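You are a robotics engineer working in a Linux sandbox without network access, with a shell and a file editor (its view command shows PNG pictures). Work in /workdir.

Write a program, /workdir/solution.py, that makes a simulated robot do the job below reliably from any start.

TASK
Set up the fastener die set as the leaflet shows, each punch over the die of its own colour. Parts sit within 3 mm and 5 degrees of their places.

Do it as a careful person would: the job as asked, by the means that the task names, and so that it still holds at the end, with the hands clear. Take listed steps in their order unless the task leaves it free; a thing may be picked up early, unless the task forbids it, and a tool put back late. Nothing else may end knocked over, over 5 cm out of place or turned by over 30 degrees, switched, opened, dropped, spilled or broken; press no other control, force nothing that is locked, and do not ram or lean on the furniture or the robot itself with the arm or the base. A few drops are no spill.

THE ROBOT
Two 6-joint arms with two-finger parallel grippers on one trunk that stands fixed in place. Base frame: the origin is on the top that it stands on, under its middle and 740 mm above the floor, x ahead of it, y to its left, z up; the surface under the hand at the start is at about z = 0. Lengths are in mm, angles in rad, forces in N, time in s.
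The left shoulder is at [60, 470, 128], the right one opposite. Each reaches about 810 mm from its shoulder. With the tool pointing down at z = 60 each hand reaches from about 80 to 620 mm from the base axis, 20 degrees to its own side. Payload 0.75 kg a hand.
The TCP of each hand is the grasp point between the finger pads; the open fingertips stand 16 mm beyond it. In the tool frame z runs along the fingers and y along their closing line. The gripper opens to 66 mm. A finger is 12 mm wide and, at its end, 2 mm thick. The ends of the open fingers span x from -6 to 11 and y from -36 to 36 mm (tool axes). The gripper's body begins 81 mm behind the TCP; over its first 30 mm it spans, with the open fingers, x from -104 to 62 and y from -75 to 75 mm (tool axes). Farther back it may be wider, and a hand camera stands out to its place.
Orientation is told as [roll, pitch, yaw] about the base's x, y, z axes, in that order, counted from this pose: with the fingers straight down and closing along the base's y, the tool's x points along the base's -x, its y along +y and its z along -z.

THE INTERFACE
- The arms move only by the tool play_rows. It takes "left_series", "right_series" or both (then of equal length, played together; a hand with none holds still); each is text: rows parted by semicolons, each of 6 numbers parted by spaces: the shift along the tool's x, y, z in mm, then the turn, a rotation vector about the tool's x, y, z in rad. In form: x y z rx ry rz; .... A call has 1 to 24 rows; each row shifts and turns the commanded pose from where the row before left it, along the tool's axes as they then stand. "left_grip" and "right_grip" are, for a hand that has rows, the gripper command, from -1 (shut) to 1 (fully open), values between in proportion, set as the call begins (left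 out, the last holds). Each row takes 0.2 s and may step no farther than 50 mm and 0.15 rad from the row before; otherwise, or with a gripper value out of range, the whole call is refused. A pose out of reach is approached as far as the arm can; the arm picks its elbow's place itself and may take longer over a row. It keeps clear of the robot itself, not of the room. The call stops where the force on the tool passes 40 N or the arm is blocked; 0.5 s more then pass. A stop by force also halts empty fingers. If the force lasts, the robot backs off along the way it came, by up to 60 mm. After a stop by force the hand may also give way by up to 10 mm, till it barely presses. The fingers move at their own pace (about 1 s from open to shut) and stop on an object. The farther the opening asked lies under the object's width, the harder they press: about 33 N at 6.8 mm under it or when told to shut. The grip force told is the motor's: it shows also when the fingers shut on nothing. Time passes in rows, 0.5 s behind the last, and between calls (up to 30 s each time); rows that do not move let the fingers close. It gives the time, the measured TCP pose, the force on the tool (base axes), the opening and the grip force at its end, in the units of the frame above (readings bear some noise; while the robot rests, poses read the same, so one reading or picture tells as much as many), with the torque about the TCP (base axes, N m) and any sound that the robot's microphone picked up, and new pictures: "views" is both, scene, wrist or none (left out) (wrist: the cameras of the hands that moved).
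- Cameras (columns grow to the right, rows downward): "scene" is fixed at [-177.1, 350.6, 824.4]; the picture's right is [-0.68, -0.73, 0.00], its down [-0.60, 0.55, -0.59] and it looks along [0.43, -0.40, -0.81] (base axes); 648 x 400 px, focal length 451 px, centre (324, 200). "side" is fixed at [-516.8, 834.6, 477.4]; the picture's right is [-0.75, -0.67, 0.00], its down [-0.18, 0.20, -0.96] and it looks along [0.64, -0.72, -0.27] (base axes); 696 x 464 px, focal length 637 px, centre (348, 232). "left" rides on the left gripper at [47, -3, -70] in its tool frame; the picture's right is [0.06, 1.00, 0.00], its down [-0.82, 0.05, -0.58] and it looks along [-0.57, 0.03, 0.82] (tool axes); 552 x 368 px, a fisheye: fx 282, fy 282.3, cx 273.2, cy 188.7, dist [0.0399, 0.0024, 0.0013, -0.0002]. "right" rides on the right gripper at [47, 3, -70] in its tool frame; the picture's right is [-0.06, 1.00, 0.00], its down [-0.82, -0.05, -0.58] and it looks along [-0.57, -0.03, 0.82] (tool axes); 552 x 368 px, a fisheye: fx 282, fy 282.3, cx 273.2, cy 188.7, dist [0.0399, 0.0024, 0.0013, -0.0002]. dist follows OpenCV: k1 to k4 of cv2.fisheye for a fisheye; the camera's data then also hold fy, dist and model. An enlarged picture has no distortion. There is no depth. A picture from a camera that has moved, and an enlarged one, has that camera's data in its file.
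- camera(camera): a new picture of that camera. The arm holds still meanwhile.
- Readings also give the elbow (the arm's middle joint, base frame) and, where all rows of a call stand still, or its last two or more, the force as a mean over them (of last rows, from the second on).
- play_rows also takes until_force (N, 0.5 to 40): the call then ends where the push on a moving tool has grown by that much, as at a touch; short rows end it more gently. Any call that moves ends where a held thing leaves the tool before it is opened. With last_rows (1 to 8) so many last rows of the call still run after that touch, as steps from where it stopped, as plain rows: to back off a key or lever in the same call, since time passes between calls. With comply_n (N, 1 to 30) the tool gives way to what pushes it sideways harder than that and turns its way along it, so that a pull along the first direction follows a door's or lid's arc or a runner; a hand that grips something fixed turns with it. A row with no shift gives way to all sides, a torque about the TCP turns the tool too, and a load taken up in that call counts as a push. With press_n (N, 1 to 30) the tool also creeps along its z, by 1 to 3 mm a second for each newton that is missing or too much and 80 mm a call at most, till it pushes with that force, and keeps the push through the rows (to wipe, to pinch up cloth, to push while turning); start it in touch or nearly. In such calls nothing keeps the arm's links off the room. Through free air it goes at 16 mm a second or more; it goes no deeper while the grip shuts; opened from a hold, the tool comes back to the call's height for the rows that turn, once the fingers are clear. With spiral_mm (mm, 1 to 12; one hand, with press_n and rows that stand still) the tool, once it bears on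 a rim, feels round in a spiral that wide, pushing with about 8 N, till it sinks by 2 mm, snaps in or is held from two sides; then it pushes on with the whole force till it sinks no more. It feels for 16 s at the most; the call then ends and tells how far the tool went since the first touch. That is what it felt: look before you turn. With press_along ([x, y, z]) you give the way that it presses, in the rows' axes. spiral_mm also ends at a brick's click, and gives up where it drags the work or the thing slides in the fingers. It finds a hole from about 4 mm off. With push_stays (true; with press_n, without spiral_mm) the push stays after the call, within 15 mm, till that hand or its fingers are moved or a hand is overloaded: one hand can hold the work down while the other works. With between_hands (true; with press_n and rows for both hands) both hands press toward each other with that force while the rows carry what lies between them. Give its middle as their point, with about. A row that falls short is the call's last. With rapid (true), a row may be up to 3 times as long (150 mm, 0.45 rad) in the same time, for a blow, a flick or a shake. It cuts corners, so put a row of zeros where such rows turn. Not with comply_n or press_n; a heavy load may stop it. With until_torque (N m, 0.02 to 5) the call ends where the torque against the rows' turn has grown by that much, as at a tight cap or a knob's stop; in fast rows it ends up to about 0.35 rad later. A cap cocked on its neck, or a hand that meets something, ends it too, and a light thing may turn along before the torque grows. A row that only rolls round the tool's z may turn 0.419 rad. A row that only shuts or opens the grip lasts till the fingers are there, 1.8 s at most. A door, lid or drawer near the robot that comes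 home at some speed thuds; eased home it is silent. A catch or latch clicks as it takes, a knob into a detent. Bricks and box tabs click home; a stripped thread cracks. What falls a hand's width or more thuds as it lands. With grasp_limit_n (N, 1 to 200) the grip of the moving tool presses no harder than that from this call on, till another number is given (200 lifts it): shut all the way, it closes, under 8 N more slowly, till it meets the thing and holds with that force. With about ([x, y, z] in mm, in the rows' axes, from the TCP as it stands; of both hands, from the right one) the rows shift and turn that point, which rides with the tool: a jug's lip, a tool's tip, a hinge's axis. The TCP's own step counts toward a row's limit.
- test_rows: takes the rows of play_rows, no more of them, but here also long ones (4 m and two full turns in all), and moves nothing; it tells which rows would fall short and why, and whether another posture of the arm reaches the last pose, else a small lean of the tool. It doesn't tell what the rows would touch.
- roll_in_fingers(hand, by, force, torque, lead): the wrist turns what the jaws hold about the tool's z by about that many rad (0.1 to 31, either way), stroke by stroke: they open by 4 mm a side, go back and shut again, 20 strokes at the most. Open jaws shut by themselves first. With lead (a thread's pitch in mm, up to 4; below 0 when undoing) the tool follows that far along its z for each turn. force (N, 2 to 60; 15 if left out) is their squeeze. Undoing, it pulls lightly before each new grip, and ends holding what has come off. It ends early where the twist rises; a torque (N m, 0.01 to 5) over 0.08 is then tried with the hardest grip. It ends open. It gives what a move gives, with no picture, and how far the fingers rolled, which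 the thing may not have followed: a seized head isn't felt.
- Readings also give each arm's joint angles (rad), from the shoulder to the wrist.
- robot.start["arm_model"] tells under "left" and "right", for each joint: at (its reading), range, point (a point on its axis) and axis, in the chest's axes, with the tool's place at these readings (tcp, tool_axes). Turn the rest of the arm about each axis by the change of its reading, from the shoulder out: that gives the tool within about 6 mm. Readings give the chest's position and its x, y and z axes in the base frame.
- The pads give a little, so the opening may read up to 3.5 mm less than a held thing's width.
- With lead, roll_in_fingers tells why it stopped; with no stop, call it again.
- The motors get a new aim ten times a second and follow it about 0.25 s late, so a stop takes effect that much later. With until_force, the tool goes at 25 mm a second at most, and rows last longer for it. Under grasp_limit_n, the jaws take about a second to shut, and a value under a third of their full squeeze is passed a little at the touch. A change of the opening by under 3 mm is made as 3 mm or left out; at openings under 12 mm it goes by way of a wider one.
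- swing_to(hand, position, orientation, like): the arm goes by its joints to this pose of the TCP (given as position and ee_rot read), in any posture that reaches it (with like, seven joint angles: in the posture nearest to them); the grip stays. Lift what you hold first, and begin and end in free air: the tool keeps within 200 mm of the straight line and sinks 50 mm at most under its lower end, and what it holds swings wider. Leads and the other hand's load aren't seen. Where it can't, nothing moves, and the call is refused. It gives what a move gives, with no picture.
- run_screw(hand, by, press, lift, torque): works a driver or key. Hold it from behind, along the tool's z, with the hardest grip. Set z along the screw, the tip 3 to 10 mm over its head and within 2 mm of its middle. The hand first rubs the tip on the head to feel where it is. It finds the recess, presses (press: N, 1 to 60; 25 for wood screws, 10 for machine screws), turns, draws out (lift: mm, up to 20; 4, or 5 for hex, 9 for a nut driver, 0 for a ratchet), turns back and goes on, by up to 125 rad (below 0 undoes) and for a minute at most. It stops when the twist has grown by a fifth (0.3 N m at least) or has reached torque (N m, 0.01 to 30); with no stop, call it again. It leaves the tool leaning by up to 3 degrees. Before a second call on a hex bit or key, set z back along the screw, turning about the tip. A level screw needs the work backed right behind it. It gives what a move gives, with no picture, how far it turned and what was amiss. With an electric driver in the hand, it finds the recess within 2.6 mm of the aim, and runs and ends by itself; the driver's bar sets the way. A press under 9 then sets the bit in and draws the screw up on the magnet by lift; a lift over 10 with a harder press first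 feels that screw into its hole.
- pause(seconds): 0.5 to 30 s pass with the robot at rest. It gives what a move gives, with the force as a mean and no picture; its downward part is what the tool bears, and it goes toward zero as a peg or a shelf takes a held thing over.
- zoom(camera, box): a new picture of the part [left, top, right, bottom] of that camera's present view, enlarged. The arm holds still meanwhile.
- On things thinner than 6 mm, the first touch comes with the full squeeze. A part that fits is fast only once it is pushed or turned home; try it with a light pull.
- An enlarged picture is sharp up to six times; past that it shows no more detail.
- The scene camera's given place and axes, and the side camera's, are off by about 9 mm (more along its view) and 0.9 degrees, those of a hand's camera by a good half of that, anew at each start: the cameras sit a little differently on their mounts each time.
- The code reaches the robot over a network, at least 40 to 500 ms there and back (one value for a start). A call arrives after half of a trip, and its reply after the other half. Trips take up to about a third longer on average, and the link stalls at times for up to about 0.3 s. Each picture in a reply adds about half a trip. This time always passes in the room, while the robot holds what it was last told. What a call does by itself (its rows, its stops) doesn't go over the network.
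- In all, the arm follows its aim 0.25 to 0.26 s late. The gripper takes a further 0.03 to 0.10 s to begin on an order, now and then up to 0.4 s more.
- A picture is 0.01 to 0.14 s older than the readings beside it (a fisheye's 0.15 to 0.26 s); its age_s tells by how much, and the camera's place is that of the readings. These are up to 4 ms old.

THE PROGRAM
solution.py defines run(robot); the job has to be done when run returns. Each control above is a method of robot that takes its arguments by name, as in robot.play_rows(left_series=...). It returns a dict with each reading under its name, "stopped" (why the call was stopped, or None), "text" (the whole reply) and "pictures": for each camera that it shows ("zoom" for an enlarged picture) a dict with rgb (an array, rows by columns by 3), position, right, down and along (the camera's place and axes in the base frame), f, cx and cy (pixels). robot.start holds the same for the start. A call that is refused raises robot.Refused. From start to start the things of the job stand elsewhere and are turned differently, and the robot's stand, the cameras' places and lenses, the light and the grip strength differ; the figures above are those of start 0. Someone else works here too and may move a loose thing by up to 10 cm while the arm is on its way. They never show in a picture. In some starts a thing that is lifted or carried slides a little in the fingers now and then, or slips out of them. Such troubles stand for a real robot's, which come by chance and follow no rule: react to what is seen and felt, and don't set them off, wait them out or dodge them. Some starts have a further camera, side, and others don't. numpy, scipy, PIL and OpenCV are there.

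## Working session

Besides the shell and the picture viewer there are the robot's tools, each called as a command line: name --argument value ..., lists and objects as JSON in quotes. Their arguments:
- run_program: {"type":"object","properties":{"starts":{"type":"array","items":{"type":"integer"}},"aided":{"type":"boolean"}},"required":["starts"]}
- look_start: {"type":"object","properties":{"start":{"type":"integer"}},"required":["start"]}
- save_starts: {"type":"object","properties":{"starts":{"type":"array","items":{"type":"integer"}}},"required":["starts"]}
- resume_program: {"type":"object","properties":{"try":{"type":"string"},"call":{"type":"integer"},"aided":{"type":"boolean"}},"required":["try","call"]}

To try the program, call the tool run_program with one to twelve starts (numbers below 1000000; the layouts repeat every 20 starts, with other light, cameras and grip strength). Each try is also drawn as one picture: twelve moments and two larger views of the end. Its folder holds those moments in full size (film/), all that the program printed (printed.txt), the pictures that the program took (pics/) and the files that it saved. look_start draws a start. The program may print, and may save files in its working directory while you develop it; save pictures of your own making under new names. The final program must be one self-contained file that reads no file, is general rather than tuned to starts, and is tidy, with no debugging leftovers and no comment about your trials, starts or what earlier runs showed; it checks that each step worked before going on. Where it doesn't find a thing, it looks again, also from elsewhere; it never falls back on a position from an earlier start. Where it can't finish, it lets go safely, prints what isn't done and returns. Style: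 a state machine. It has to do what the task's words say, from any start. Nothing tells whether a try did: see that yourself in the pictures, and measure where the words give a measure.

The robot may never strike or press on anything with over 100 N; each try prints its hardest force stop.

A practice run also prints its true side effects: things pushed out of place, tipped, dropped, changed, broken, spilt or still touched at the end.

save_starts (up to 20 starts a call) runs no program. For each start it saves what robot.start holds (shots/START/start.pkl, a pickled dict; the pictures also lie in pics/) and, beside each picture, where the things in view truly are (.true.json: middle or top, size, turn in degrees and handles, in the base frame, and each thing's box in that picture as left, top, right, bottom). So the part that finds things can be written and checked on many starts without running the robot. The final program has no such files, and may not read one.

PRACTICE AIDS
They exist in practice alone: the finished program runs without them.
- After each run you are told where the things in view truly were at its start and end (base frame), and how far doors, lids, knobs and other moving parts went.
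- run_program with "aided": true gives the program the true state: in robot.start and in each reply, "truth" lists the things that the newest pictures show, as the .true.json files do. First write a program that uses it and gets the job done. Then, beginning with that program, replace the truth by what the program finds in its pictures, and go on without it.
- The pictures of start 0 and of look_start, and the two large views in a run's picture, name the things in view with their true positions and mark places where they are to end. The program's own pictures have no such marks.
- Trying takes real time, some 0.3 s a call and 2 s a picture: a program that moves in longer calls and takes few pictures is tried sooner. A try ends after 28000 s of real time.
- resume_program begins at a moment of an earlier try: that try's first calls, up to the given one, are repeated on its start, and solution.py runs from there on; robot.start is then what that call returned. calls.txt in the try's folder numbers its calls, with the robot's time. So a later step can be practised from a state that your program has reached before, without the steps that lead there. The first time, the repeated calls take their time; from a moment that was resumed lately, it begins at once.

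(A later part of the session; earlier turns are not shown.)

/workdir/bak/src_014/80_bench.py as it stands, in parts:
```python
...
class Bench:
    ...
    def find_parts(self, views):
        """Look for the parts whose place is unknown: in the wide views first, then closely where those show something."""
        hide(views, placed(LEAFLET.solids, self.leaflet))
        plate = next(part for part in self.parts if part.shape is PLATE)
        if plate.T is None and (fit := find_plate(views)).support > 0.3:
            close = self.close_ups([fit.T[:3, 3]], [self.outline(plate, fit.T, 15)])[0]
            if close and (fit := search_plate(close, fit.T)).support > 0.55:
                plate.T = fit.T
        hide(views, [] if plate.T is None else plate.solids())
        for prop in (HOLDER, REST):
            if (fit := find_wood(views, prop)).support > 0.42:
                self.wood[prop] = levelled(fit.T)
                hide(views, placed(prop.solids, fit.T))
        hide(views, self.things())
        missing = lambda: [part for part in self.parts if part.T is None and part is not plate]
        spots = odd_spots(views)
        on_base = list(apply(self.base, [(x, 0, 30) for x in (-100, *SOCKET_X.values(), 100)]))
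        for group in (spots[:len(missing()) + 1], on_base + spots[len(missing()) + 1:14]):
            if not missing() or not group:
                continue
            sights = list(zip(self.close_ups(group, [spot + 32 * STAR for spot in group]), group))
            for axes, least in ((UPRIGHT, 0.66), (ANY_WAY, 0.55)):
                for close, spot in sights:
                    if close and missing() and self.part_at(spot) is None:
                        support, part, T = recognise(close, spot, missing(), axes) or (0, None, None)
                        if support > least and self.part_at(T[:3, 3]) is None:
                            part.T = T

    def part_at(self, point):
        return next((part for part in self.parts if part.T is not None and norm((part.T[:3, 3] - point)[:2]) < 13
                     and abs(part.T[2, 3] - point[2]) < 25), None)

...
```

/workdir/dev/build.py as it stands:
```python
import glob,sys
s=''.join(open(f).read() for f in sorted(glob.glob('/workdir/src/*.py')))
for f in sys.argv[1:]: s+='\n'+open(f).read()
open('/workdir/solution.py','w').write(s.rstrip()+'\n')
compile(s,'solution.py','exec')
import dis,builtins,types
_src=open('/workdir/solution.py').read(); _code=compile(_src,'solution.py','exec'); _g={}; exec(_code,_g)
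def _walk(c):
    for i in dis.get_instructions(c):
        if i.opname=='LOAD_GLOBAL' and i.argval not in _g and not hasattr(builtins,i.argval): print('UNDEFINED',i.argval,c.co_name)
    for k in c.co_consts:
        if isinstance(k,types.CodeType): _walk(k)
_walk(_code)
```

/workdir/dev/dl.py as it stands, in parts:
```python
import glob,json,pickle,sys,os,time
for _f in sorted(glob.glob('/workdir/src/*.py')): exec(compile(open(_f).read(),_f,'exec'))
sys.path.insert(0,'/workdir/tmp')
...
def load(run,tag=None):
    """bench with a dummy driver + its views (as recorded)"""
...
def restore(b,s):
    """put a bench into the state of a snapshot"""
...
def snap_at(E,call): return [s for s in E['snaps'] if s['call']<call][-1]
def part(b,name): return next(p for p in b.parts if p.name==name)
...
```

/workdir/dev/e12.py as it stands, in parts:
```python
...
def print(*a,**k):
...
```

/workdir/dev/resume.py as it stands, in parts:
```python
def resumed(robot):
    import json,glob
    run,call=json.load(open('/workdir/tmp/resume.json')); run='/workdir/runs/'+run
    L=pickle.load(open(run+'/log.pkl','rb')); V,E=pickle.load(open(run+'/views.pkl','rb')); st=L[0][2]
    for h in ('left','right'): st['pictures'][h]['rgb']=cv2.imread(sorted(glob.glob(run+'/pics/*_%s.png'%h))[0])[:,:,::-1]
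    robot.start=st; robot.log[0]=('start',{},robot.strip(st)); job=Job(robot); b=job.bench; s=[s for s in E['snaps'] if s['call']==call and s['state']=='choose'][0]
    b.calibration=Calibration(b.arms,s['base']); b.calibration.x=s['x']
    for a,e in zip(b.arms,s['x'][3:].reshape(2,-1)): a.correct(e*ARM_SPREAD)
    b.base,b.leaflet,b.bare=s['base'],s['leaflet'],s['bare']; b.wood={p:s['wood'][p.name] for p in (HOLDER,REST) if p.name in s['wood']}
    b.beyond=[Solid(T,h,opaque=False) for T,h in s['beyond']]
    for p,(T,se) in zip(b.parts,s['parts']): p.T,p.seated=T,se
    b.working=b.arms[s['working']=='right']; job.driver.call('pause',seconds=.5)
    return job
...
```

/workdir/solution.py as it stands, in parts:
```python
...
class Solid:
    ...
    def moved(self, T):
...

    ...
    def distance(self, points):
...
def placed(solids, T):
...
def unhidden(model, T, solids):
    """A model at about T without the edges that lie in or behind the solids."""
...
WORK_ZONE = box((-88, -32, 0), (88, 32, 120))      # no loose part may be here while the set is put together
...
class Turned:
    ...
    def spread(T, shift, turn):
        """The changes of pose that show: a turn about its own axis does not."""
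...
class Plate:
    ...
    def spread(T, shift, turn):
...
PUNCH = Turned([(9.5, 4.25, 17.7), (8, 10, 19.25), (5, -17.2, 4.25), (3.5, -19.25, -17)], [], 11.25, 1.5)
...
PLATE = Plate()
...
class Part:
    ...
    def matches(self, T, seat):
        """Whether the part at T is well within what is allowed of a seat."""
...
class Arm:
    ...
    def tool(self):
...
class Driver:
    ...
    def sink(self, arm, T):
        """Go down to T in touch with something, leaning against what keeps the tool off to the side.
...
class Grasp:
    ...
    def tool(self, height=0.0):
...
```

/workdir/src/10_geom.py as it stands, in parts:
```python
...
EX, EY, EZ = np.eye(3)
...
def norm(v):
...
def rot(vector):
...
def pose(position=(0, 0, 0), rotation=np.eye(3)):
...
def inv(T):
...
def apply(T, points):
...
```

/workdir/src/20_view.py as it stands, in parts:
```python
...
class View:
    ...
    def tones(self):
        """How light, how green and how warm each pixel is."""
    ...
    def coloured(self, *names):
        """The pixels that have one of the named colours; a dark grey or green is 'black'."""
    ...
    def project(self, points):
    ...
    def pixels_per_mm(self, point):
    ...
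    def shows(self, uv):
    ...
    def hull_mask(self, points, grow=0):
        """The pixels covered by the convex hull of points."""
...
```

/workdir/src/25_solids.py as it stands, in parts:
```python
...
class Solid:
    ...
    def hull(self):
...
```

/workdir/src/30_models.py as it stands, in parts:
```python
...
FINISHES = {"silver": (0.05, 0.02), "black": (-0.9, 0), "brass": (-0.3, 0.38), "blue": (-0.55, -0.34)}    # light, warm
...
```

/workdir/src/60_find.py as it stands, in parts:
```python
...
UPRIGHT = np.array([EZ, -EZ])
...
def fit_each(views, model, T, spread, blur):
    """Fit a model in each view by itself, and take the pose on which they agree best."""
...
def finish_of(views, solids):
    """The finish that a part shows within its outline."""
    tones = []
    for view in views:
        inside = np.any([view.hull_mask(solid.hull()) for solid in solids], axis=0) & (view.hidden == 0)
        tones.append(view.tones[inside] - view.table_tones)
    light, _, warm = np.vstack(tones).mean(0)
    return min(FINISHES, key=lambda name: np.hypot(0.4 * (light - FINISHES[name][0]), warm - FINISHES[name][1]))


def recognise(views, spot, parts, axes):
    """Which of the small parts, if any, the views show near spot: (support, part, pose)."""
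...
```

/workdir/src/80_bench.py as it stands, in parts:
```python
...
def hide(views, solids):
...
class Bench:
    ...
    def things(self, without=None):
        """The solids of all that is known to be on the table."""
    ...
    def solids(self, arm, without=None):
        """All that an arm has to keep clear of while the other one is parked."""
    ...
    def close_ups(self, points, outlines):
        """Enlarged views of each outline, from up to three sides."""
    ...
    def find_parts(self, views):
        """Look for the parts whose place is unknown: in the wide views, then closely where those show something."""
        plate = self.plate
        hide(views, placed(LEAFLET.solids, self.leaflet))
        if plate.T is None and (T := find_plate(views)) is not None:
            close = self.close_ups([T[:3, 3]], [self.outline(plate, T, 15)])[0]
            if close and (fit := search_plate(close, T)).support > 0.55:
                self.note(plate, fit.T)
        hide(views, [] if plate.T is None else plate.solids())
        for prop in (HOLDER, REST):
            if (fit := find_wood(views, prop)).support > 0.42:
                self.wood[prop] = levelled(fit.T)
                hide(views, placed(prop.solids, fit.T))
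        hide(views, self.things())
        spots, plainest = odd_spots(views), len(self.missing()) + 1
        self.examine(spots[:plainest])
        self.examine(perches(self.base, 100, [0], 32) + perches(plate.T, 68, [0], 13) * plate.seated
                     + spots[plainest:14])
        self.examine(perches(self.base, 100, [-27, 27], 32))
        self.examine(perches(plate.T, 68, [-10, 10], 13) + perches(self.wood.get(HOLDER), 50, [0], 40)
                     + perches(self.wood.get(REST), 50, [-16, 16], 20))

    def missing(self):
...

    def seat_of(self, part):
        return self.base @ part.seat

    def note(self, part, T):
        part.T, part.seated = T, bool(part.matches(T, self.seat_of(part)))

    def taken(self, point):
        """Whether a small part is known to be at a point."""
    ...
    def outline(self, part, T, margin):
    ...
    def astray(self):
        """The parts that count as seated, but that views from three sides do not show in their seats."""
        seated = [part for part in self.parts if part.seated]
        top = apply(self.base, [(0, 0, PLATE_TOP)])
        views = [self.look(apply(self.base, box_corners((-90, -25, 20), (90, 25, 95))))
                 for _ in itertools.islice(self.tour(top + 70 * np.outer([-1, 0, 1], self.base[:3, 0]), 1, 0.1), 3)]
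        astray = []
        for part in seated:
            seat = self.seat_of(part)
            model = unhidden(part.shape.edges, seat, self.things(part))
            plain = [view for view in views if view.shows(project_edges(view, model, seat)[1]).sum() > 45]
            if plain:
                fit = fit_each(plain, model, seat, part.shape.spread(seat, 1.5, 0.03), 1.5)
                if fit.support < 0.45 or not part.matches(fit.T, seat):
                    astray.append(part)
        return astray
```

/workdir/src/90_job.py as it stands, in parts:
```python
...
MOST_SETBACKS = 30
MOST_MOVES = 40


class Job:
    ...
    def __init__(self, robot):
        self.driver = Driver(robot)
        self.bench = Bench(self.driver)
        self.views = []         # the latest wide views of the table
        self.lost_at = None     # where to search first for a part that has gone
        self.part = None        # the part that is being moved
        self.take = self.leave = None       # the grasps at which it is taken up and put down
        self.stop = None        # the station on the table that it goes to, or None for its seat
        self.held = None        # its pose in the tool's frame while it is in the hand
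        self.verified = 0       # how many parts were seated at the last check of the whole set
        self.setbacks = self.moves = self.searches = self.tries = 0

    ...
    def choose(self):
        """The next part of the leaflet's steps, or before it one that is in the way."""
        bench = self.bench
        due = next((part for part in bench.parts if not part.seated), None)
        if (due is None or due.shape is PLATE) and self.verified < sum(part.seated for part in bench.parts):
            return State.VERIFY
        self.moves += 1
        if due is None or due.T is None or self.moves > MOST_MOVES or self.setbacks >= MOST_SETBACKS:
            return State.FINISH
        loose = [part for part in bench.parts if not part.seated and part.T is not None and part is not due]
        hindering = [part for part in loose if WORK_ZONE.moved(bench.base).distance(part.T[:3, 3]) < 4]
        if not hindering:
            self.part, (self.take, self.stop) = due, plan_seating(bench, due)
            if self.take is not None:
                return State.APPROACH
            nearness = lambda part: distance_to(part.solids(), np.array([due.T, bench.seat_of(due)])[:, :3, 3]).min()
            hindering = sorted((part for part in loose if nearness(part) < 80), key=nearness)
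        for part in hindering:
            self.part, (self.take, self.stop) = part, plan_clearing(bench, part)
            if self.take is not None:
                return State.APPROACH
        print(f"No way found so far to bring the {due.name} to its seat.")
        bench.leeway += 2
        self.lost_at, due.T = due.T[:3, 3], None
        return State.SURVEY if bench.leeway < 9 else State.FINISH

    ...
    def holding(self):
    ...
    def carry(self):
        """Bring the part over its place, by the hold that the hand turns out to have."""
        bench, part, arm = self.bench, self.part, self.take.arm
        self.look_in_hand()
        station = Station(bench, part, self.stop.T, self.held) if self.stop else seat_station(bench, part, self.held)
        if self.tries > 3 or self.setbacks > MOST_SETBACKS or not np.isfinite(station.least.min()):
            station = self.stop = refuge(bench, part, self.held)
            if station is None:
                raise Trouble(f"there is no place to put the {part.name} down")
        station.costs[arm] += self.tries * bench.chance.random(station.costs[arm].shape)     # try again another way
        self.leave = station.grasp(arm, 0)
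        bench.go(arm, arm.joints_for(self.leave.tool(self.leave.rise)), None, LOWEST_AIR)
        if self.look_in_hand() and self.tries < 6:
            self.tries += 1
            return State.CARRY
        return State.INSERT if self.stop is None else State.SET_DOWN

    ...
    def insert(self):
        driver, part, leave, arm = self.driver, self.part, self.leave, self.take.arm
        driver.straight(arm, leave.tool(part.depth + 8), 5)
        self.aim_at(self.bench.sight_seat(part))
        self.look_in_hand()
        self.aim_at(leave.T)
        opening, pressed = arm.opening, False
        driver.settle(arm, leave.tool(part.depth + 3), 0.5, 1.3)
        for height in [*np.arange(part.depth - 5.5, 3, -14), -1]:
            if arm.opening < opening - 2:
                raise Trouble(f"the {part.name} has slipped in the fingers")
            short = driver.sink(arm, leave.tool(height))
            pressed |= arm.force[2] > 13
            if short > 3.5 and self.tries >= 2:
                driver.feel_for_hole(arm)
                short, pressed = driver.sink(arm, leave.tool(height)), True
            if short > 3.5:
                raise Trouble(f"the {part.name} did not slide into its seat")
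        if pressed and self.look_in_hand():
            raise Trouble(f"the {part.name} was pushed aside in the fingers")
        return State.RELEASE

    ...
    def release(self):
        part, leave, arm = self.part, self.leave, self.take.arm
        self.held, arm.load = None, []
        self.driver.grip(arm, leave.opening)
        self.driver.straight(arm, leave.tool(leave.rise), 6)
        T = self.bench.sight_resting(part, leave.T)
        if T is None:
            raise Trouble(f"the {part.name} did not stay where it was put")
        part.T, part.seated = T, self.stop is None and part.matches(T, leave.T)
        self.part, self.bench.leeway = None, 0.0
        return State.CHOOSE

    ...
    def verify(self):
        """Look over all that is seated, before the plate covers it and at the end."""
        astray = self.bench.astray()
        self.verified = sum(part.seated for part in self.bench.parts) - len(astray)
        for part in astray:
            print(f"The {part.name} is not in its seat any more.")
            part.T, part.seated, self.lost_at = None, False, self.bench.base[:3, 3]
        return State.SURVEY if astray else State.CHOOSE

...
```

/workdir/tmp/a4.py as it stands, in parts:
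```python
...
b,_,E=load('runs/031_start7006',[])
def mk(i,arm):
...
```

View /workdir/tmp/v.png

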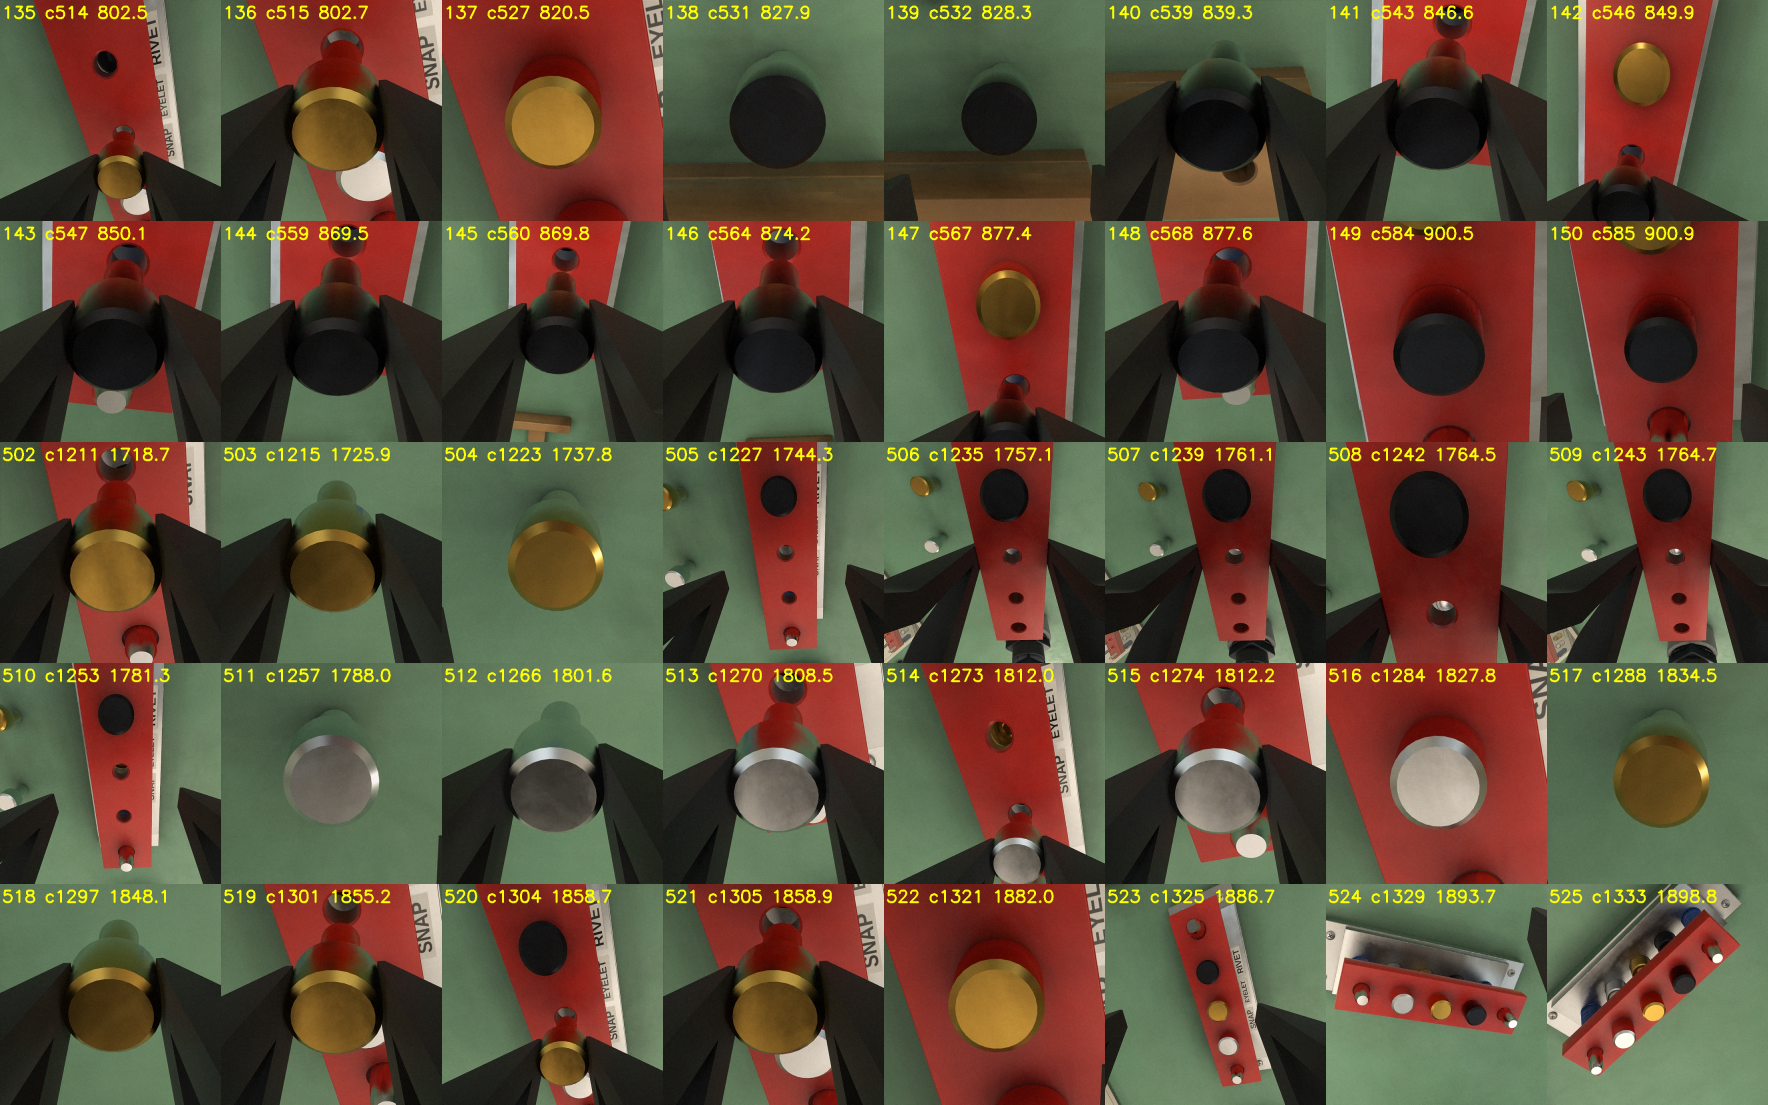

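```bash
cd /workdir && grep -c "== INSERT" runs/0{19,20,21,22,23,25,26,27,28,31}*/say.txt 2>/dev/null | awk -F: '{s+=$2} END{print s" inserts"}'; grep -B5 -E "did not slide|pushed aside" runs/0{19,20,22,23,25,26,27,28,31}*/say.txt 2>/dev/null | cut -c6-150 | head -60; cat > tmp/a6.py <<'E'
import glob,re,collections,numpy as np
S=collections.defaultdict(list)
for f in sorted(glob.glob('/workdir/runs/02[35678]*/say.txt')):
    t=open(f).read().split('== ')
    for blk in t:
        if blk.startswith('INSERT'):
            l=[x for x in blk.split('\n') if 'straight' in x]
            if len(l)<2: continue
            v=[float(x) for x in re.findall(r'-?\d+\.?\d*',l[-1].split('[',1)[1])]
            S[blk.split()[2]].append((v[2],v[8],len(l)))
for k,v in S.items():
    v=np.array(v); print(k,len(v),'short',np.percentile(v[:,0],[0,50,90,97,100]),'Fz',np.percentile(v[:,1],[0,50,90,100]),np.bincount(v[:,2].astype(int)))
E
python tmp/a6.py
```

```text
420 inserts
019_start307/say.txt-417   straight z=111.7 [-1.  -0.   1.1 -0.3 -0.  -0.2] F [ 1.4 -2.4  2.4]
019_start307/say.txt-418   straight z=97.7 [-0.7  0.6  4.7 -0.3  0.  -0.2] F [0.7 0.7 5.7]
019_start307/say.txt-419   straight z=97.7 [-1.2  1.   4.4 -0.1 -0.  -0.1] F [-4.2 12.4  0.8]
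019_start307/say.txt-420   straight z=97.7 [-1.8  1.3  4.3  0.1  0.1  0.1] F [-6.4 14.9  2.6]
019_start307/say.txt-421   straight z=97.7 [-2.4  1.6  4.2  0.2  0.1 -0. ] F [-2.7  6.   4.3]
019_start307/say.txt:421 !! INSERT: the left spring did not slide into its seat

020_start328/say.txt-997   straight z=90.6 [-0.3 -0.2  1.1  0.3 -0.1 -0.2] F [1.2 0.7 2.6]
020_start328/say.txt-998   straight z=85.6 [ 0.4  0.4  4.4  0.8 -0.2 -0.1] F [-0.4 -0.8  3.4]
020_start328/say.txt-999   straight z=85.6 [ 0.4  0.6  4.5  0.7 -0.1 -0.2] F [-1.2 -6.2  1.6]
020_start328/say.txt-1000   straight z=85.6 [ 0.6  0.9  4.5  0.5  0.1 -0.5] F [-0.4 -2.9  2.5]
020_start328/say.txt-1001   straight z=85.6 [ 0.2  1.1  4.5  0.7 -0.  -0.1] F [-2.3 -5.9  0.4]
020_start328/say.txt:1001 !! INSERT: the snap punch did not slide into its seat

020_start328/say.txt-1024   straight z=90.6 [ 0.4  1.3  0.9  0.2 -0.   0.1] F [ 0.5 -0.7  3.2]
020_start328/say.txt-1025   straight z=85.6 [-0.   1.   4.4  0.6  0.4 -0.1] F [2.9 3.1 8.2]
020_start328/say.txt-1026   straight z=85.6 [-0.   1.8  4.4  0.7  0.6 -0.4] F [3.7 2.7 8.7]
020_start328/say.txt-1027   straight z=85.6 [ 0.   2.5  4.3  0.6  0.7 -0.7] F [3.8 5.2 6.7]
020_start328/say.txt-1028   straight z=85.6 [ 0.   3.   4.4  0.8  0.5 -0.5] F [2.4 3.5 5.8]
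020_start328/say.txt:1028 !! INSERT: the snap punch did not slide into its seat

020_start328/say.txt-1056   straight z=84.5 [ 2.3  0.7  5.2  0.4  0.5 -0.6] F [ -2.9 -10.1   5.3]
020_start328/say.txt-1059   straight z=84.5 [ 0.6  0.2  5.5  0.6 -0.  -0. ] F [5.2 8.5 2.5]
020_start328/say.txt-1060   straight z=84.5 [ 1.   0.4  5.4  0.6 -0.1  0.1] F [ 0.1 -2.9  7.2]
020_start328/say.txt-1061   straight z=84.5 [ 1.4  0.5  5.4  0.4 -0.  -0.1] F [-0.1 -7.6  8.8]
020_start328/say.txt-1062   straight z=84.5 [1.7 0.8 5.3 0.4 0.2 0.1] F [ 3.5  0.7 12.5]
020_start328/say.txt:1062 !! INSERT: the snap punch did not slide into its seat

020_start328/say.txt-1089   straight z=85.5 [-0.8  2.6  4.3  0.7  0.5  0. ] F [1.1 1.8 8.6]
020_start328/say.txt-1092   straight z=85.5 [ 0.4  0.5  4.4  0.4  0.4 -0. ] F [ -3.6 -12.9   4.3]
020_start328/say.txt-1093   straight z=85.5 [ 0.9  0.8  4.3  0.3  0.6 -0.3] F [ 2.6 -3.6  9.5]
020_start328/say.txt-1094   straight z=85.5 [ 1.2  1.2  4.3  0.3  0.4 -0.1] F [ 2.8 -3.9  9.9]
020_start328/say.txt-1095   straight z=85.5 [1.5 1.6 4.3 0.5 0.3 0.1] F [ 3.1 -1.   8. ]
020_start328/say.txt:1095 !! INSERT: the snap punch did not slide into its seat

023_start417/say.txt-380   straight z=98.0 [-0.3  1.4  3.5 -0.  -0.1 -0.1] F [-1.7 17.2 -0.7]
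023_start417/say.txt-381   straight z=84.0 [-0.2  0.8  4.1 -0.4 -0.1  0.1] F [-0.2 -2.1  3.2]
023_start417/say.txt-382   straight z=84.0 [-0.2  1.3  4.3  0.2 -0.   0.2] F [-1.9 16.6 -0.3]
023_start417/say.txt-383   straight z=84.0 [-0.3  1.8  4.2  0.2 -0.   0.2] F [-2.6 13.6  1.1]
023_start417/say.txt-384   straight z=84.0 [-0.3  2.3  4.   0.4 -0.   0.1] F [-3.3 19.9  1.5]
023_start417/say.txt:384 !! INSERT: the left spring did not slide into its seat

025_start400/say.txt-322   settle [-0.8  1.8 -0.6  0.2 -0.5  0.2] F [  4.5 -11.1  -0.9]
025_start400/say.txt-323   straight z=45.6 [ 1.  -1.4  5.2 -0.6 -0.4 -0. ] F [-5.9 10.3  2.9]
025_start400/say.txt-324   straight z=45.6 [ 2.  -3.2  5.2 -0.8 -0.6 -0.2] F [ 2.9 -6.4  7.9]
025_start400/say.txt-325   straight z=45.6 [ 2.8 -4.2  5.2 -1.  -0.5 -0.2] F [ 4.2 -8.2 10.9]
025_start400/say.txt-326   straight z=45.6 [ 3.  -4.2  5.2 -1.  -0.6 -0.1] F [ 5.2 -7.9 10.3]
025_start400/say.txt:326 !! INSERT: the rivet die did not slide into its seat

025_start406/say.txt-685   settle [ 0.7 -0.3 -0.7 -0.  -0.2 -0.3] F [ 0.6 -2.3  6.4]
025_start406/say.txt-686   straight z=43.0 [ 0.7 -0.4  7.7  0.3 -0.4 -0.3] F [-0.7 -5.5 24.3]
025_start406/say.txt-687   straight z=43.0 [ 1.2 -0.7  7.7  0.3 -0.4 -0.3] F [ 0.  -6.9 24.6]
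025_start406/say.txt-688   straight z=43.0 [ 1.6 -1.1  7.7  0.4 -0.4 -0.3] F [-1.5 -8.9 22.3]
025_start406/say.txt-689   straight z=43.0 [ 2.1 -1.4  7.7  0.3 -0.5 -0.1] F [-1.7 -9.7 22.4]
025_start406/say.txt:689 !! INSERT: the rivet die did not slide into its seat

026_start405/say.txt-596   straight z=98.6 [-0.4 -0.2 -0.6 -0.   0.4 -0. ] F [ 0.5 -0.5  2.6]
026_start405/say.txt-597   straight z=93.6 [-0.4  0.   4.2  0.1  0.3 -0. ] F [ 1.5  0.9 11.9]
026_start405/say.txt-598   straight z=93.6 [-0.7  0.1  4.2  0.1  0.3 -0. ] F [-0.5 -1.1 10.2]
026_start405/say.txt-599   straight z=93.6 [-1.   0.1  4.2  0.1  0.3 -0. ] F [ 0.2 -2.1  9.1]
die 86 short [0.5   1.1   1.7   2.335 7.7  ] Fz [-0.2   4.75  9.05 22.4 ] [ 0  0  0  6 61 10  8  1]
spring 59 short [0.6   1.9   2.4   4.572 6.2  ] Fz [ 0.2  6.5 10.9 15.6] [ 0  0  0  0  0  0  2 12 37  3  0  4  1]
plate 29 short [-0.3    0.9    1.64   2.336  4.1  ] Fz [-0.1   1.8   4.26  8.1 ] [ 0  0  0  0 11 17  0  0  1]
punch 87 short [0.4   1.9   2.44  3.068 4.2  ] Fz [ 0.2   7.3  10.24 13.3 ] [ 0  0  0  0 13 61  3  3  6  1]
```

```bash
cd /workdir && grep -n -A14 "^def unhidden" src/*.py && cat > tmp/a7.py <<'E'
import io,contextlib
with contextlib.redirect_stdout(io.StringIO()): exec(open('/workdir/tmp/a4.py').read())
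P=b.seat_of(b.plate)@pose((0,0,3.6),rot(.052*EY))
vs=[mk(i,Rr) for i in range(175,300)]
for p in b.parts[6:]:
    spot=apply(P,[(p.seat[0,3],0,13)])[0]
    good=[v for v in vs if norm(v.project(spot)-276)<120 and v.pixels_per_mm(spot)>4.5 and v.shows(v.project(spot))]
    ch=[]
    for v in good:
        if all(norm(v.T[:3,3]-o.T[:3,3])>20 for o in ch): ch.append(v)
    for k in range(0,len(ch)-2,3):
        for ax in (UPRIGHT,):
            s,q,T=recognise(ch[k:k+3],spot,b.parts[6:],ax)
            print(p.name,len(ax),'%.2f'%s,q and q.name,None if T is None else apply(inv(b.base),T[:3,3]))
E
time python tmp/a7.py
```

```text
src/25_solids.py:70:def unhidden(model, T, solids):
src/25_solids.py-71-    """A model at about T without the edges that lie in or behind the solids."""
src/25_solids.py-72-    solids = placed([solid for solid in solids if solid.opaque and solid.distance(T[:3, 3]) < 130], inv(T))
src/25_solids.py-73-
src/25_solids.py-74-    def edges(eye):
src/25_solids.py-75-        edges = model(eye)
src/25_solids.py-76-        rays = edges[:, :3] + np.r_[1, 2:110:4][:, None, None] * unit(eye - edges[:, :3])
src/25_solids.py-77-        return edges[distance_to(solids, rays).min(0) > -0.2]
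src/25_solids.py-78-
src/25_solids.py-79-    remembered = functools.cache(lambda *eye: edges(np.array(eye)))
src/25_solids.py-80-    return (lambda eye: remembered(*np.round(eye / 4) * 4)) if solids else model
src/25_solids.py-81-
src/25_solids.py-82-
snap punch 2 0.75 eyelet punch [-33.48   0.78  79.41]
eyelet punch 2 0.76 eyelet punch [ 0.41  0.77 77.47]
rivet punch 2 0.62 rivet punch [34.51  0.68 75.52]
real	0m10.008s
user	0m9.424s
sys	0m0.311s
```

```bash
cd /workdir && cat > tmp/a8.py <<'E'
import io,contextlib
with contextlib.redirect_stdout(io.StringIO()): exec(open('/workdir/tmp/a4.py').read())
def tone(views,solids,ex):
    t=[]
    for v in views:
        ins=np.any([v.hull_mask(s.hull()) for s in solids],axis=0)&(v.hidden==0)
        if ex: ins&=~v.coloured("red")
        t.append(v.tones[ins]-v.table_tones)
    l,_,w=np.vstack(t).mean(0)
    d={n:np.hypot(.4*(l-f[0]),w-f[1]) for n,f in FINISHES.items()}; o=sorted(d,key=d.get)
    return '%s %.2f (%.2f %.2f)'%(o[0],d[o[1]]-d[o[0]],l,w)
P=b.seat_of(b.plate)@pose((0,0,3.6),rot(.052*EY))
vs=[mk(i,Rr) for i in range(175,330)]
for p in b.parts[6:]:
    spot=apply(P,[(p.seat[0,3],0,13)])[0]
    good=[v for v in vs if norm(v.project(spot)-276)<150 and v.pixels_per_mm(spot)>4.5 and v.shows(v.project(spot))]
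    ch=[]
    for v in good:
        if all(norm(v.T[:3,3]-o.T[:3,3])>20 for o in ch): ch.append(v)
    T=P@inv(b.plate.seat)@p.seat
    for v in ch: print(p.name,tone([v],p.solids(T),0),'->',tone([v],p.solids(T),1))
for R in sorted(glob.glob('runs/02[678]_*')):
    V0,E=pickle.load(open(R+'/views.pkl','rb'))
    ids=[i for i,m in enumerate(V0) if m['tag']=='verify'][-3:]
    b,V,E=load(R,ids); restore(b,snap_at(E,V[0].meta['call']))
    print(R[5:],*[tone(V,p.solids(),0)[:3]+' -> '+tone(V,p.solids(),1) for p in b.parts[6:]],sep=' | ')
E
time python tmp/a8.py
```

```text
snap punch brass 0.14 (-0.12 0.28) -> silver 0.30 (0.38 0.04)
snap punch brass 0.27 (-0.23 0.33) -> silver 0.24 (0.37 0.10)
snap punch brass 0.07 (-0.10 0.24) -> silver 0.32 (0.50 -0.00)
eyelet punch brass 0.39 (-0.44 0.54) -> brass 0.35 (-0.16 0.44)
eyelet punch brass 0.38 (-0.49 0.49) -> brass 0.20 (0.01 0.35)
eyelet punch brass 0.38 (-0.35 0.52) -> brass 0.26 (0.08 0.44)
rivet punch black 0.08 (-0.89 0.21) -> black 0.36 (-0.91 -0.00)
rivet punch black 0.08 (-0.86 0.20) -> black 0.23 (-0.71 0.01)
rivet punch black 0.12 (-0.92 0.19) -> black 0.34 (-0.86 -0.00)
026_start401 | bra -> silver 0.32 (0.28 0.04) | bra -> brass 0.30 (-0.09 0.41) | bla -> black 0.37 (-0.95 0.02)
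026_start404 | bra -> silver 0.32 (0.30 0.04) | bra -> brass 0.30 (-0.07 0.42) | bla -> black 0.32 (-0.84 0.02)
026_start405 | bra -> silver 0.30 (0.43 0.04) | bra -> brass 0.31 (-0.06 0.44) | bla -> black 0.34 (-0.86 0.02)
026_start407 | bra -> silver 0.30 (0.34 0.05) | bra -> brass 0.34 (-0.14 0.44) | bla -> black 0.36 (-0.88 0.01)
026_start409 | bra -> silver 0.31 (0.39 0.03) | bra -> brass 0.28 (-0.01 0.42) | bla -> black 0.32 (-0.83 0.01)
026_start410 | sil -> silver 0.29 (0.40 0.05) | bra -> brass 0.23 (0.06 0.39) | bla -> black 0.32 (-0.83 0.02)
027_start414 | bra -> silver 0.30 (0.33 0.05) | bra -> brass 0.32 (-0.07 0.45) | bla -> black 0.35 (-0.88 0.02)
027_start415 | bra -> silver 0.28 (0.47 0.06) | bra -> brass 0.28 (0.04 0.45) | bla -> black 0.33 (-0.86 0.04)
027_start416 | bra -> silver 0.29 (0.41 0.04) | bra -> brass 0.30 (-0.03 0.44) | bla -> black 0.36 (-0.88 0.02)
027_start418 | sil -> silver 0.29 (0.47 0.04) | bra -> brass 0.28 (0.01 0.43) | bla -> black 0.30 (-0.80 0.01)
027_start419 | bra -> silver 0.29 (0.38 0.06) | bra -> brass 0.26 (-0.01 0.40) | bla -> black 0.32 (-0.83 0.02)
027_start428 | sil -> silver 0.29 (0.47 0.04) | bra -> brass 0.28 (0.01 0.43) | bla -> black 0.26 (-0.76 0.01)
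028_start5002 | sil -> silver 0.30 (0.38 0.04) | bra -> brass 0.25 (0.03 0.41) | bla -> black 0.26 (-0.75 0.01)
028_start5006 | bra -> silver 0.28 (0.36 0.06) | bra -> brass 0.29 (-0.02 0.44) | bla -> black 0.24 (-0.75 0.07)
028_start5008 | bra -> silver 0.30 (0.33 0.05) | bra -> brass 0.27 (0.01 0.42) | bla -> black 0.28 (-0.77 0.02)
028_start5013 | bra -> silver 0.29 (0.33 0.06) | bra -> brass 0.31 (-0.10 0.42) | bla -> black 0.34 (-0.86 0.02)
028_start5015 | bra -> silver 0.29 (0.54 0.03) | bra -> brass 0.26 (0.08 0.45) | bla -> black 0.34 (-0.87 0.02)
028_start5019 | bra -> silver 0.32 (0.36 0.03) | bra -> brass 0.25 (0.01 0.40) | bla -> black 0.29 (-0.79 0.00)
real	0m11.747s
user	0m11.225s
sys	0m0.428s
```

```bash
cd /workdir && cat dev/ed.py && cat > tmp/p1.py <<'E'
def sub(f,a,b):
    f='/workdir/src/'+f; s=open(f).read(); assert s.count(a)==1,(f,a,s.count(a)); open(f,'w').write(s.replace(a,b))
sub('60_find.py','''    """The finish that a part shows within its outline."""''','''    """The finish that a part shows within its outline, apart from where it mirrors the red plate."""''')
sub('60_find.py','''        tones.append(view.tones[inside] - view.table_tones)
''','''        tones.append(view.tones[inside & ~view.coloured("red")] - view.table_tones)
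    if sum(map(len, tones)) < 200:
        return "red"
''')
sub('80_bench.py','''        hide(views, [] if plate.T is None else plate.solids())
''','''        self.examine_plate_holes()
        hide(views, [] if plate.T is None else plate.solids())
''')
sub('80_bench.py','''    def seat_of(self, part):
        return self.base @ part.seat

    def note(self, part, T):
        part.T, part.seated = T, bool(part.matches(T, self.seat_of(part)))
''','''    def examine_plate_holes(self):
        """Once the plate is on the posts, a punch that is missing may be in any of its holes."""
        plate, punches = self.plate, {part.finish: part for part in self.missing() if part.shape is PUNCH}
        if not punches or not self.on_base(plate):
            return
        close = self.close_ups([plate.T[:3, 3]], [self.outline(plate, plate.T, 15)])[0]
        for T in [plate.T @ inv(plate.seat) @ part.seat for part in self.parts if part.shape is PUNCH]:
            if close and not self.taken(T[:3, 3]):
                fit = fit_each(close, unhidden(PUNCH.edges, T, self.things()), T, PUNCH.spread(T, 1.5, 0.03), 1.5)
                if fit.support > 0.5 and (finish := finish_of(close, placed(PUNCH.solids[:2], fit.T))) in punches:
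                    self.note(punches.pop(finish), fit.T)

    def seat_of(self, part):
        return self.base @ part.seat

    def on_base(self, part):
        return part.T is not None and WORK_ZONE.moved(self.base).distance(part.T[:3, 3]) < 4

    def note(self, part, T):
        """A punch counts as seated only in a plate that is."""
        part.T = T
        part.seated = bool(part.matches(T, self.seat_of(part)) and (part.shape is not PUNCH or self.plate.seated))
''')
sub('80_bench.py','''        """The parts that count as seated, but that views from three sides do not show in their seats."""
        seated = [part for part in self.parts if part.seated]
''','''        """The parts that count as seated, but that views from three sides do not show in their seats.
        With the plate, the punches in it are astray too."""
        seated = [part for part in self.parts if part.seated]
        if not seated:
            return []
''')
sub('80_bench.py','''            if plain:
                fit = fit_each(plain''','''            if part.shape is PUNCH and self.plate in astray:
                astray.append(part)
            elif plain:
                fit = fit_each(plain''')
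sub('90_job.py','''MOST_MOVES = 40
''','''MOST_MOVES = 40
NEARLY_HOME = 6.5       # a part that binds no higher than this over its seat is let go, to slide down by itself
''')
sub('90_job.py','''        self.verified = 0       # how many parts were seated at the last check of the whole set
''','''        self.grown = self.shaken = False        # since the set was last looked over: by a part, by a mishap
''')
sub('90_job.py','''        if (due is None or due.shape is PLATE) and self.verified < sum(part.seated for part in bench.parts):
''','''        if self.shaken or self.grown and (due is None or due.shape is PLATE):
''')
sub('90_job.py','''[part for part in loose if WORK_ZONE.moved(bench.base).distance(part.T[:3, 3]) < 4]''','''[part for part in loose if bench.on_base(part)]''')
sub('90_job.py','''            short = driver.sink(arm, leave.tool(height))
            pressed |= arm.force[2] > 13
            if short > 3.5 and self.tries >= 2:''','''            short, allowed = driver.sink(arm, leave.tool(height)), max(3.5, NEARLY_HOME - height)
            pressed |= arm.force[2] > 13
            if short > allowed and self.tries >= 2:''')
sub('90_job.py','''            if short > 3.5:
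''','''            if short > allowed:
''')
sub('90_job.py','''        part.T, part.seated = T, self.stop is None and part.matches(T, leave.T)
''','''        part.T = T
        if self.stop is None:
            part.seated, self.grown = bool(part.matches(T, leave.T)), True
            self.shaken |= not part.seated
''')
sub('90_job.py','''        """Look over all that is seated, before the plate covers it and at the end."""
        astray = self.bench.astray()
        self.verified = sum(part.seated for part in self.bench.parts) - len(astray)
''','''        """Look over all that is seated: before the plate covers it, after a mishap and at the end."""
        astray = self.bench.astray()
        self.grown = self.shaken = False
''')
sub('90_job.py','''        self.tries += 1
        if self.part is not None and not self.holding():''','''        self.tries, self.shaken = self.tries + 1, True
        if self.part is not None and not self.holding():''')
E
python tmp/p1.py && python dev/build.py && python -m pyflakes solution.py; awk 'length>120' solution.py
cat > tmp/a9.py <<'E'
exec(open('/workdir/dev/dl.py').read())
import re,collections
def tone(views,solids,ex):
    t=[]
    for v in views:
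        ins=np.any([v.hull_mask(s.hull()) for s in solids],axis=0)&(v.hidden==0)
        if ex: ins&=~v.coloured("red")
        t.append(v.tones[ins]-v.table_tones)
    t=np.vstack(t); l,_,w=t.mean(0)
    d={n:np.hypot(.4*(l-f[0]),w-f[1]) for n,f in FINISHES.items()}; o=sorted(d,key=d.get)
    return o[0],d[o[1]]-d[o[0]],len(t)
M=collections.defaultdict(list)
for R in sorted(glob.glob('runs/02[35678]_*')):
    for l in open(R+'/say.txt'):
        m=re.match(r"(\d+)\s+recog \[([\d, ]+)\] \[(.*)\] \d+ \(([\d.]+), '(.*)'\)",l)
        if not m or float(m[4])<.55: continue
        b,V,E=load(R,eval('['+m[2]+']')); s=[s for s in E['snaps'] if s['call']>=int(m[1]) and s['state']!='find_parts'][0]; restore(b,s); p=part(b,m[5])
        if p.T is None or norm(p.T[:2,3]-np.array(m[3].split(),float)[:2])>20: continue
        a,c=tone(V,p.solids(),0),tone(V,p.solids(),1); M[p.finish].append((a[1],c[1],c[2]))
        if c[0]!=p.finish or c[1]<.1: print(R,p.name,a,c)
for k,v in M.items(): print(k,len(v),np.min(v,0),np.median(v,0))
E
time python tmp/a9.py; grep -E "CHOOSE|VERIFY" runs/031_start7006/say.txt | tail -4
```

```text
import glob
def sub(a,b,count=1):
    hits=[f for f in sorted(glob.glob('/workdir/src/*.py')) if a in open(f).read()]
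    assert len(hits)==1,(len(hits),a)
    s=open(hits[0]).read(); assert s.count(a)==count,(s.count(a),a)
    open(hits[0],'w').write(s.replace(a,b))
def between(a,z,b):
    """replace from a up to (not including) z"""
    hits=[f for f in sorted(glob.glob('/workdir/src/*.py')) if a in open(f).read()]
    assert len(hits)==1,(len(hits),a)
    s=open(hits[0]).read(); assert s.count(a)==1,a
    i=s.index(a); j=s.index(z,i+1) if z else len(s)
    open(hits[0],'w').write(s[:i]+b+s[j:])
blue 64 [    0.2     0.2 53573. ] [    0.34     0.34 88353.  ]
brass 62 [    0.13     0.13 36386.  ] [    0.34     0.34 52329.5 ]
black 63 [    0.2     0.2 36447. ] [    0.33     0.33 53047.  ]
silver 106 [    0.28     0.28 37663.  ] [    0.37     0.37 59346.5 ]
582 == CHOOSE  t=928 cpu=59
615 == CHOOSE  t=977 cpu=62
615 == VERIFY  t=977 cpu=62
627 == CHOOSE  t=997 cpu=63
python3.13: No module named pyflakes

real	0m48.122s
user	0m44.921s
sys	0m2.287s
```

```bash
cd /workdir && echo '["031_start7006",615]' > tmp/resume.json && sed -i "s/job.driver.call('pause',seconds=.5)/job.driver.call('pause',seconds=.5); job.grown=True/" dev/resume.py && python dev/build.py dev/log.py dev/e9.py dev/resume.py && python -c "import ast;ast.parse(open('solution.py').read())"
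```

```text
(no output)
```

resume_program --try "030_start7006" --call 585 --aided true

```text
start 7006: the program ran to its end; ended at 1331 s after 286 calls; force stops 0; side effects: none; picture: runs/032_start7006/film.png
truly, at the start (base frame, mm): snap die middle [152.0, 231.0, 12.0], turned -70.0 degrees; snap punch middle [331.0, -458.0, 19.0], turned 84.0 degrees; eyelet die middle [446.0, -166.0, 12.0], turned 82.0 degrees; eyelet punch middle [246.0, -262.0, 31.0], turned 29.0 degrees; rivet die middle [143.0, -56.0, 12.0], turned 148.0 degrees; rivet punch middle [358.0, -281.0, 19.0], turned 145.0 degrees; die spring middle [229.0, -119.0, 20.0], turned 79.0 degrees; die spring middle [185.0, 56.0, 20.0], turned 160.0 degrees; punch plate middle [232.0, -318.0, 7.0], turned -42.0 degrees; plate rest middle [368.0, -368.0, 6.0], turned -45.0 degrees; punch holder middle [417.0, -276.0, 17.0], turned -45.0 degrees; leaflet middle [673.0, 305.0, 133.0], turned 135.0 degrees; leaflet middle [385.0, 108.0, 133.0], turned -45.0 degrees; reel cheek middle [693.0, 608.0, 9.0], turned 135.0 degrees
truly, at the end (base frame, mm): snap die middle [167.0, -152.0, 24.0], turned -35.0 degrees; snap punch middle [167.0, -152.0, 72.0], turned -59.0 degrees; eyelet die middle [191.0, -176.0, 24.0], turned 32.0 degrees; eyelet punch middle [191.0, -177.0, 72.0], turned 127.0 degrees; rivet die middle [215.0, -201.0, 24.0], turned 51.0 degrees; rivet punch middle [215.0, -200.0, 72.0], turned 47.0 degrees; die spring middle [239.0, -225.0, 42.0], turned 108.0 degrees; die spring middle [143.0, -128.0, 42.0], turned -168.0 degrees; punch plate middle [191.0, -177.0, 69.0], turned 135.0 degrees; plate rest middle [368.0, -368.0, 6.0], turned -45.0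 degrees; punch holder middle [417.0, -276.0, 17.0], turned -45.0 degrees; leaflet middle [385.0, 108.0, 133.0], turned -45.0 degrees
The punch plate is not in its seat any more.
The snap punch is not in its seat any more.
The eyelet punch is not in its seat any more.
The rivet punch is not in its seat any more.
The die set is set up.
```

```bash
cd /workdir && python dev/build.py && md5sum solution.py && grep -E "==|found|plan" runs/032_start7006/say.txt | grep -vE "GRASP|CARRY|RELEASE|APPROACH|CHOOSE" | cut -c1-220; python - <<'E'
import pickle
L=pickle.load(open('/workdir/runs/032_start7006/log.pkl','rb'))
last={}
for i,(n,k,d) in enumerate(L):
    for t in d.get('truth') or []:
        if t['name']=='punch plate':
            s=(round(t['centre'][2]),)
            if last.get(0)!=s: print(i,s,{a:b for a,b in t.items() if 'tilt' in a or 'lean' in a},end='; ')
            last[0]=s
E
cat > tmp/a10.py <<'E'
exec(open('/workdir/dev/dl.py').read())
# support of a punch at empty holes (views after the plate's release) and at full ones (final verify)
e,f=[],[]
for R in sorted(glob.glob('runs/02[678]_*')):
    V0,E=pickle.load(open(R+'/views.pkl','rb'))
    rel=[i for i,m in enumerate(V0) if m['tag']=='release' and snap_at(E,m['call'])['part']=='punch plate'][-1:]
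    for ids,out in ((rel,e),([i for i,m in enumerate(V0) if m['tag']=='verify'][-3:],f)):
        b,V,E=load(R,ids); restore(b,snap_at(E,V[0].meta['call'])); b.plate.T=b.seat_of(b.plate)
        for p in b.parts[6:]: p.T=None
        for p in b.parts[6:]:
            T=b.seat_of(p); fit=fit_each(V,unhidden(PUNCH.edges,T,b.things()),T,PUNCH.spread(T,1.5,.03),1.5)
            out.append((round(fit.support,2),finish_of(V,placed(PUNCH.solids[:2],fit.T))==p.finish))
print(sorted(e)[-5:],sorted(f)[:5],all(x[1] for x in f))
E
python tmp/a10.py
```

```text
7188bf4c350b1b8f1c24a6f0a97fb97b  solution.py
1 == VERIFY  t=902 cpu=0
14 == SURVEY  t=921 cpu=1
38 == FIND_PARTS  t=945 cpu=2
62   found punch plate [ 187. -175.   73.] 3 snap punch [ 163. -151.   78.] 3 eyelet punch [ 188. -175.   76.] 3 rivet punch [ 212. -199.   74.] 3 ['punch holder', 'plate rest']
62   plan snap punch right beta 0 open 35.0 stop [ 300. -110.   19.]
78 == SET_DOWN snap punch t=1016 cpu=16
90   plan eyelet punch right beta 0 open 35.0 stop [ 320. -170.   19.]
106 == SET_DOWN eyelet punch t=1060 cpu=21
115   plan rivet punch right beta 0 open 35.0 stop [180. -10.  19.]
131 == SET_DOWN rivet punch t=1101 cpu=26
138   plan punch plate right beta 5 open 58.0 stop None
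154 == INSERT punch plate t=1135 cpu=28
168   plan snap punch right beta 0 open 35.0 stop None
186 == INSERT snap punch t=1184 cpu=31
199   plan eyelet punch right beta 0 open 35.0 stop None
214 == INSERT eyelet punch t=1225 cpu=34
234   plan rivet punch right beta 0 open 35.0 stop None
255 == INSERT rivet punch t=1283 cpu=36
272 == VERIFY  t=1306 cpu=37
284 == FINISH  t=1325 cpu=37
0 (7,) {'tilt': 0}; 1 (74,) {'tilt': 3}; 148 (123,) {'tilt': 3}; 152 (127,) {'tilt': 0}; 155 (110,) {'tilt': 0}; 159 (105,) {'tilt': 0}; 161 (97,) {'tilt': 0}; 162 (82,) {'tilt': 0}; 163 (69,) {'tilt': 0}; [(np.float64(0.2), True), (np.float64(0.2), True), (np.float64(0.23), True), (np.float64(0.24), True), (np.float64(0.24), True)] [(np.float64(0.69), True), (np.float64(0.7), True), (np.float64(0.71), True), (np.float64(0.72), True), (np.float64(0.73), True)] True
```

```bash
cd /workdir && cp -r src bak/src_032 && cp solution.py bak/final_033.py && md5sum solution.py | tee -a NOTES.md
```

```text
7188bf4c350b1b8f1c24a6f0a97fb97b  solution.py
```

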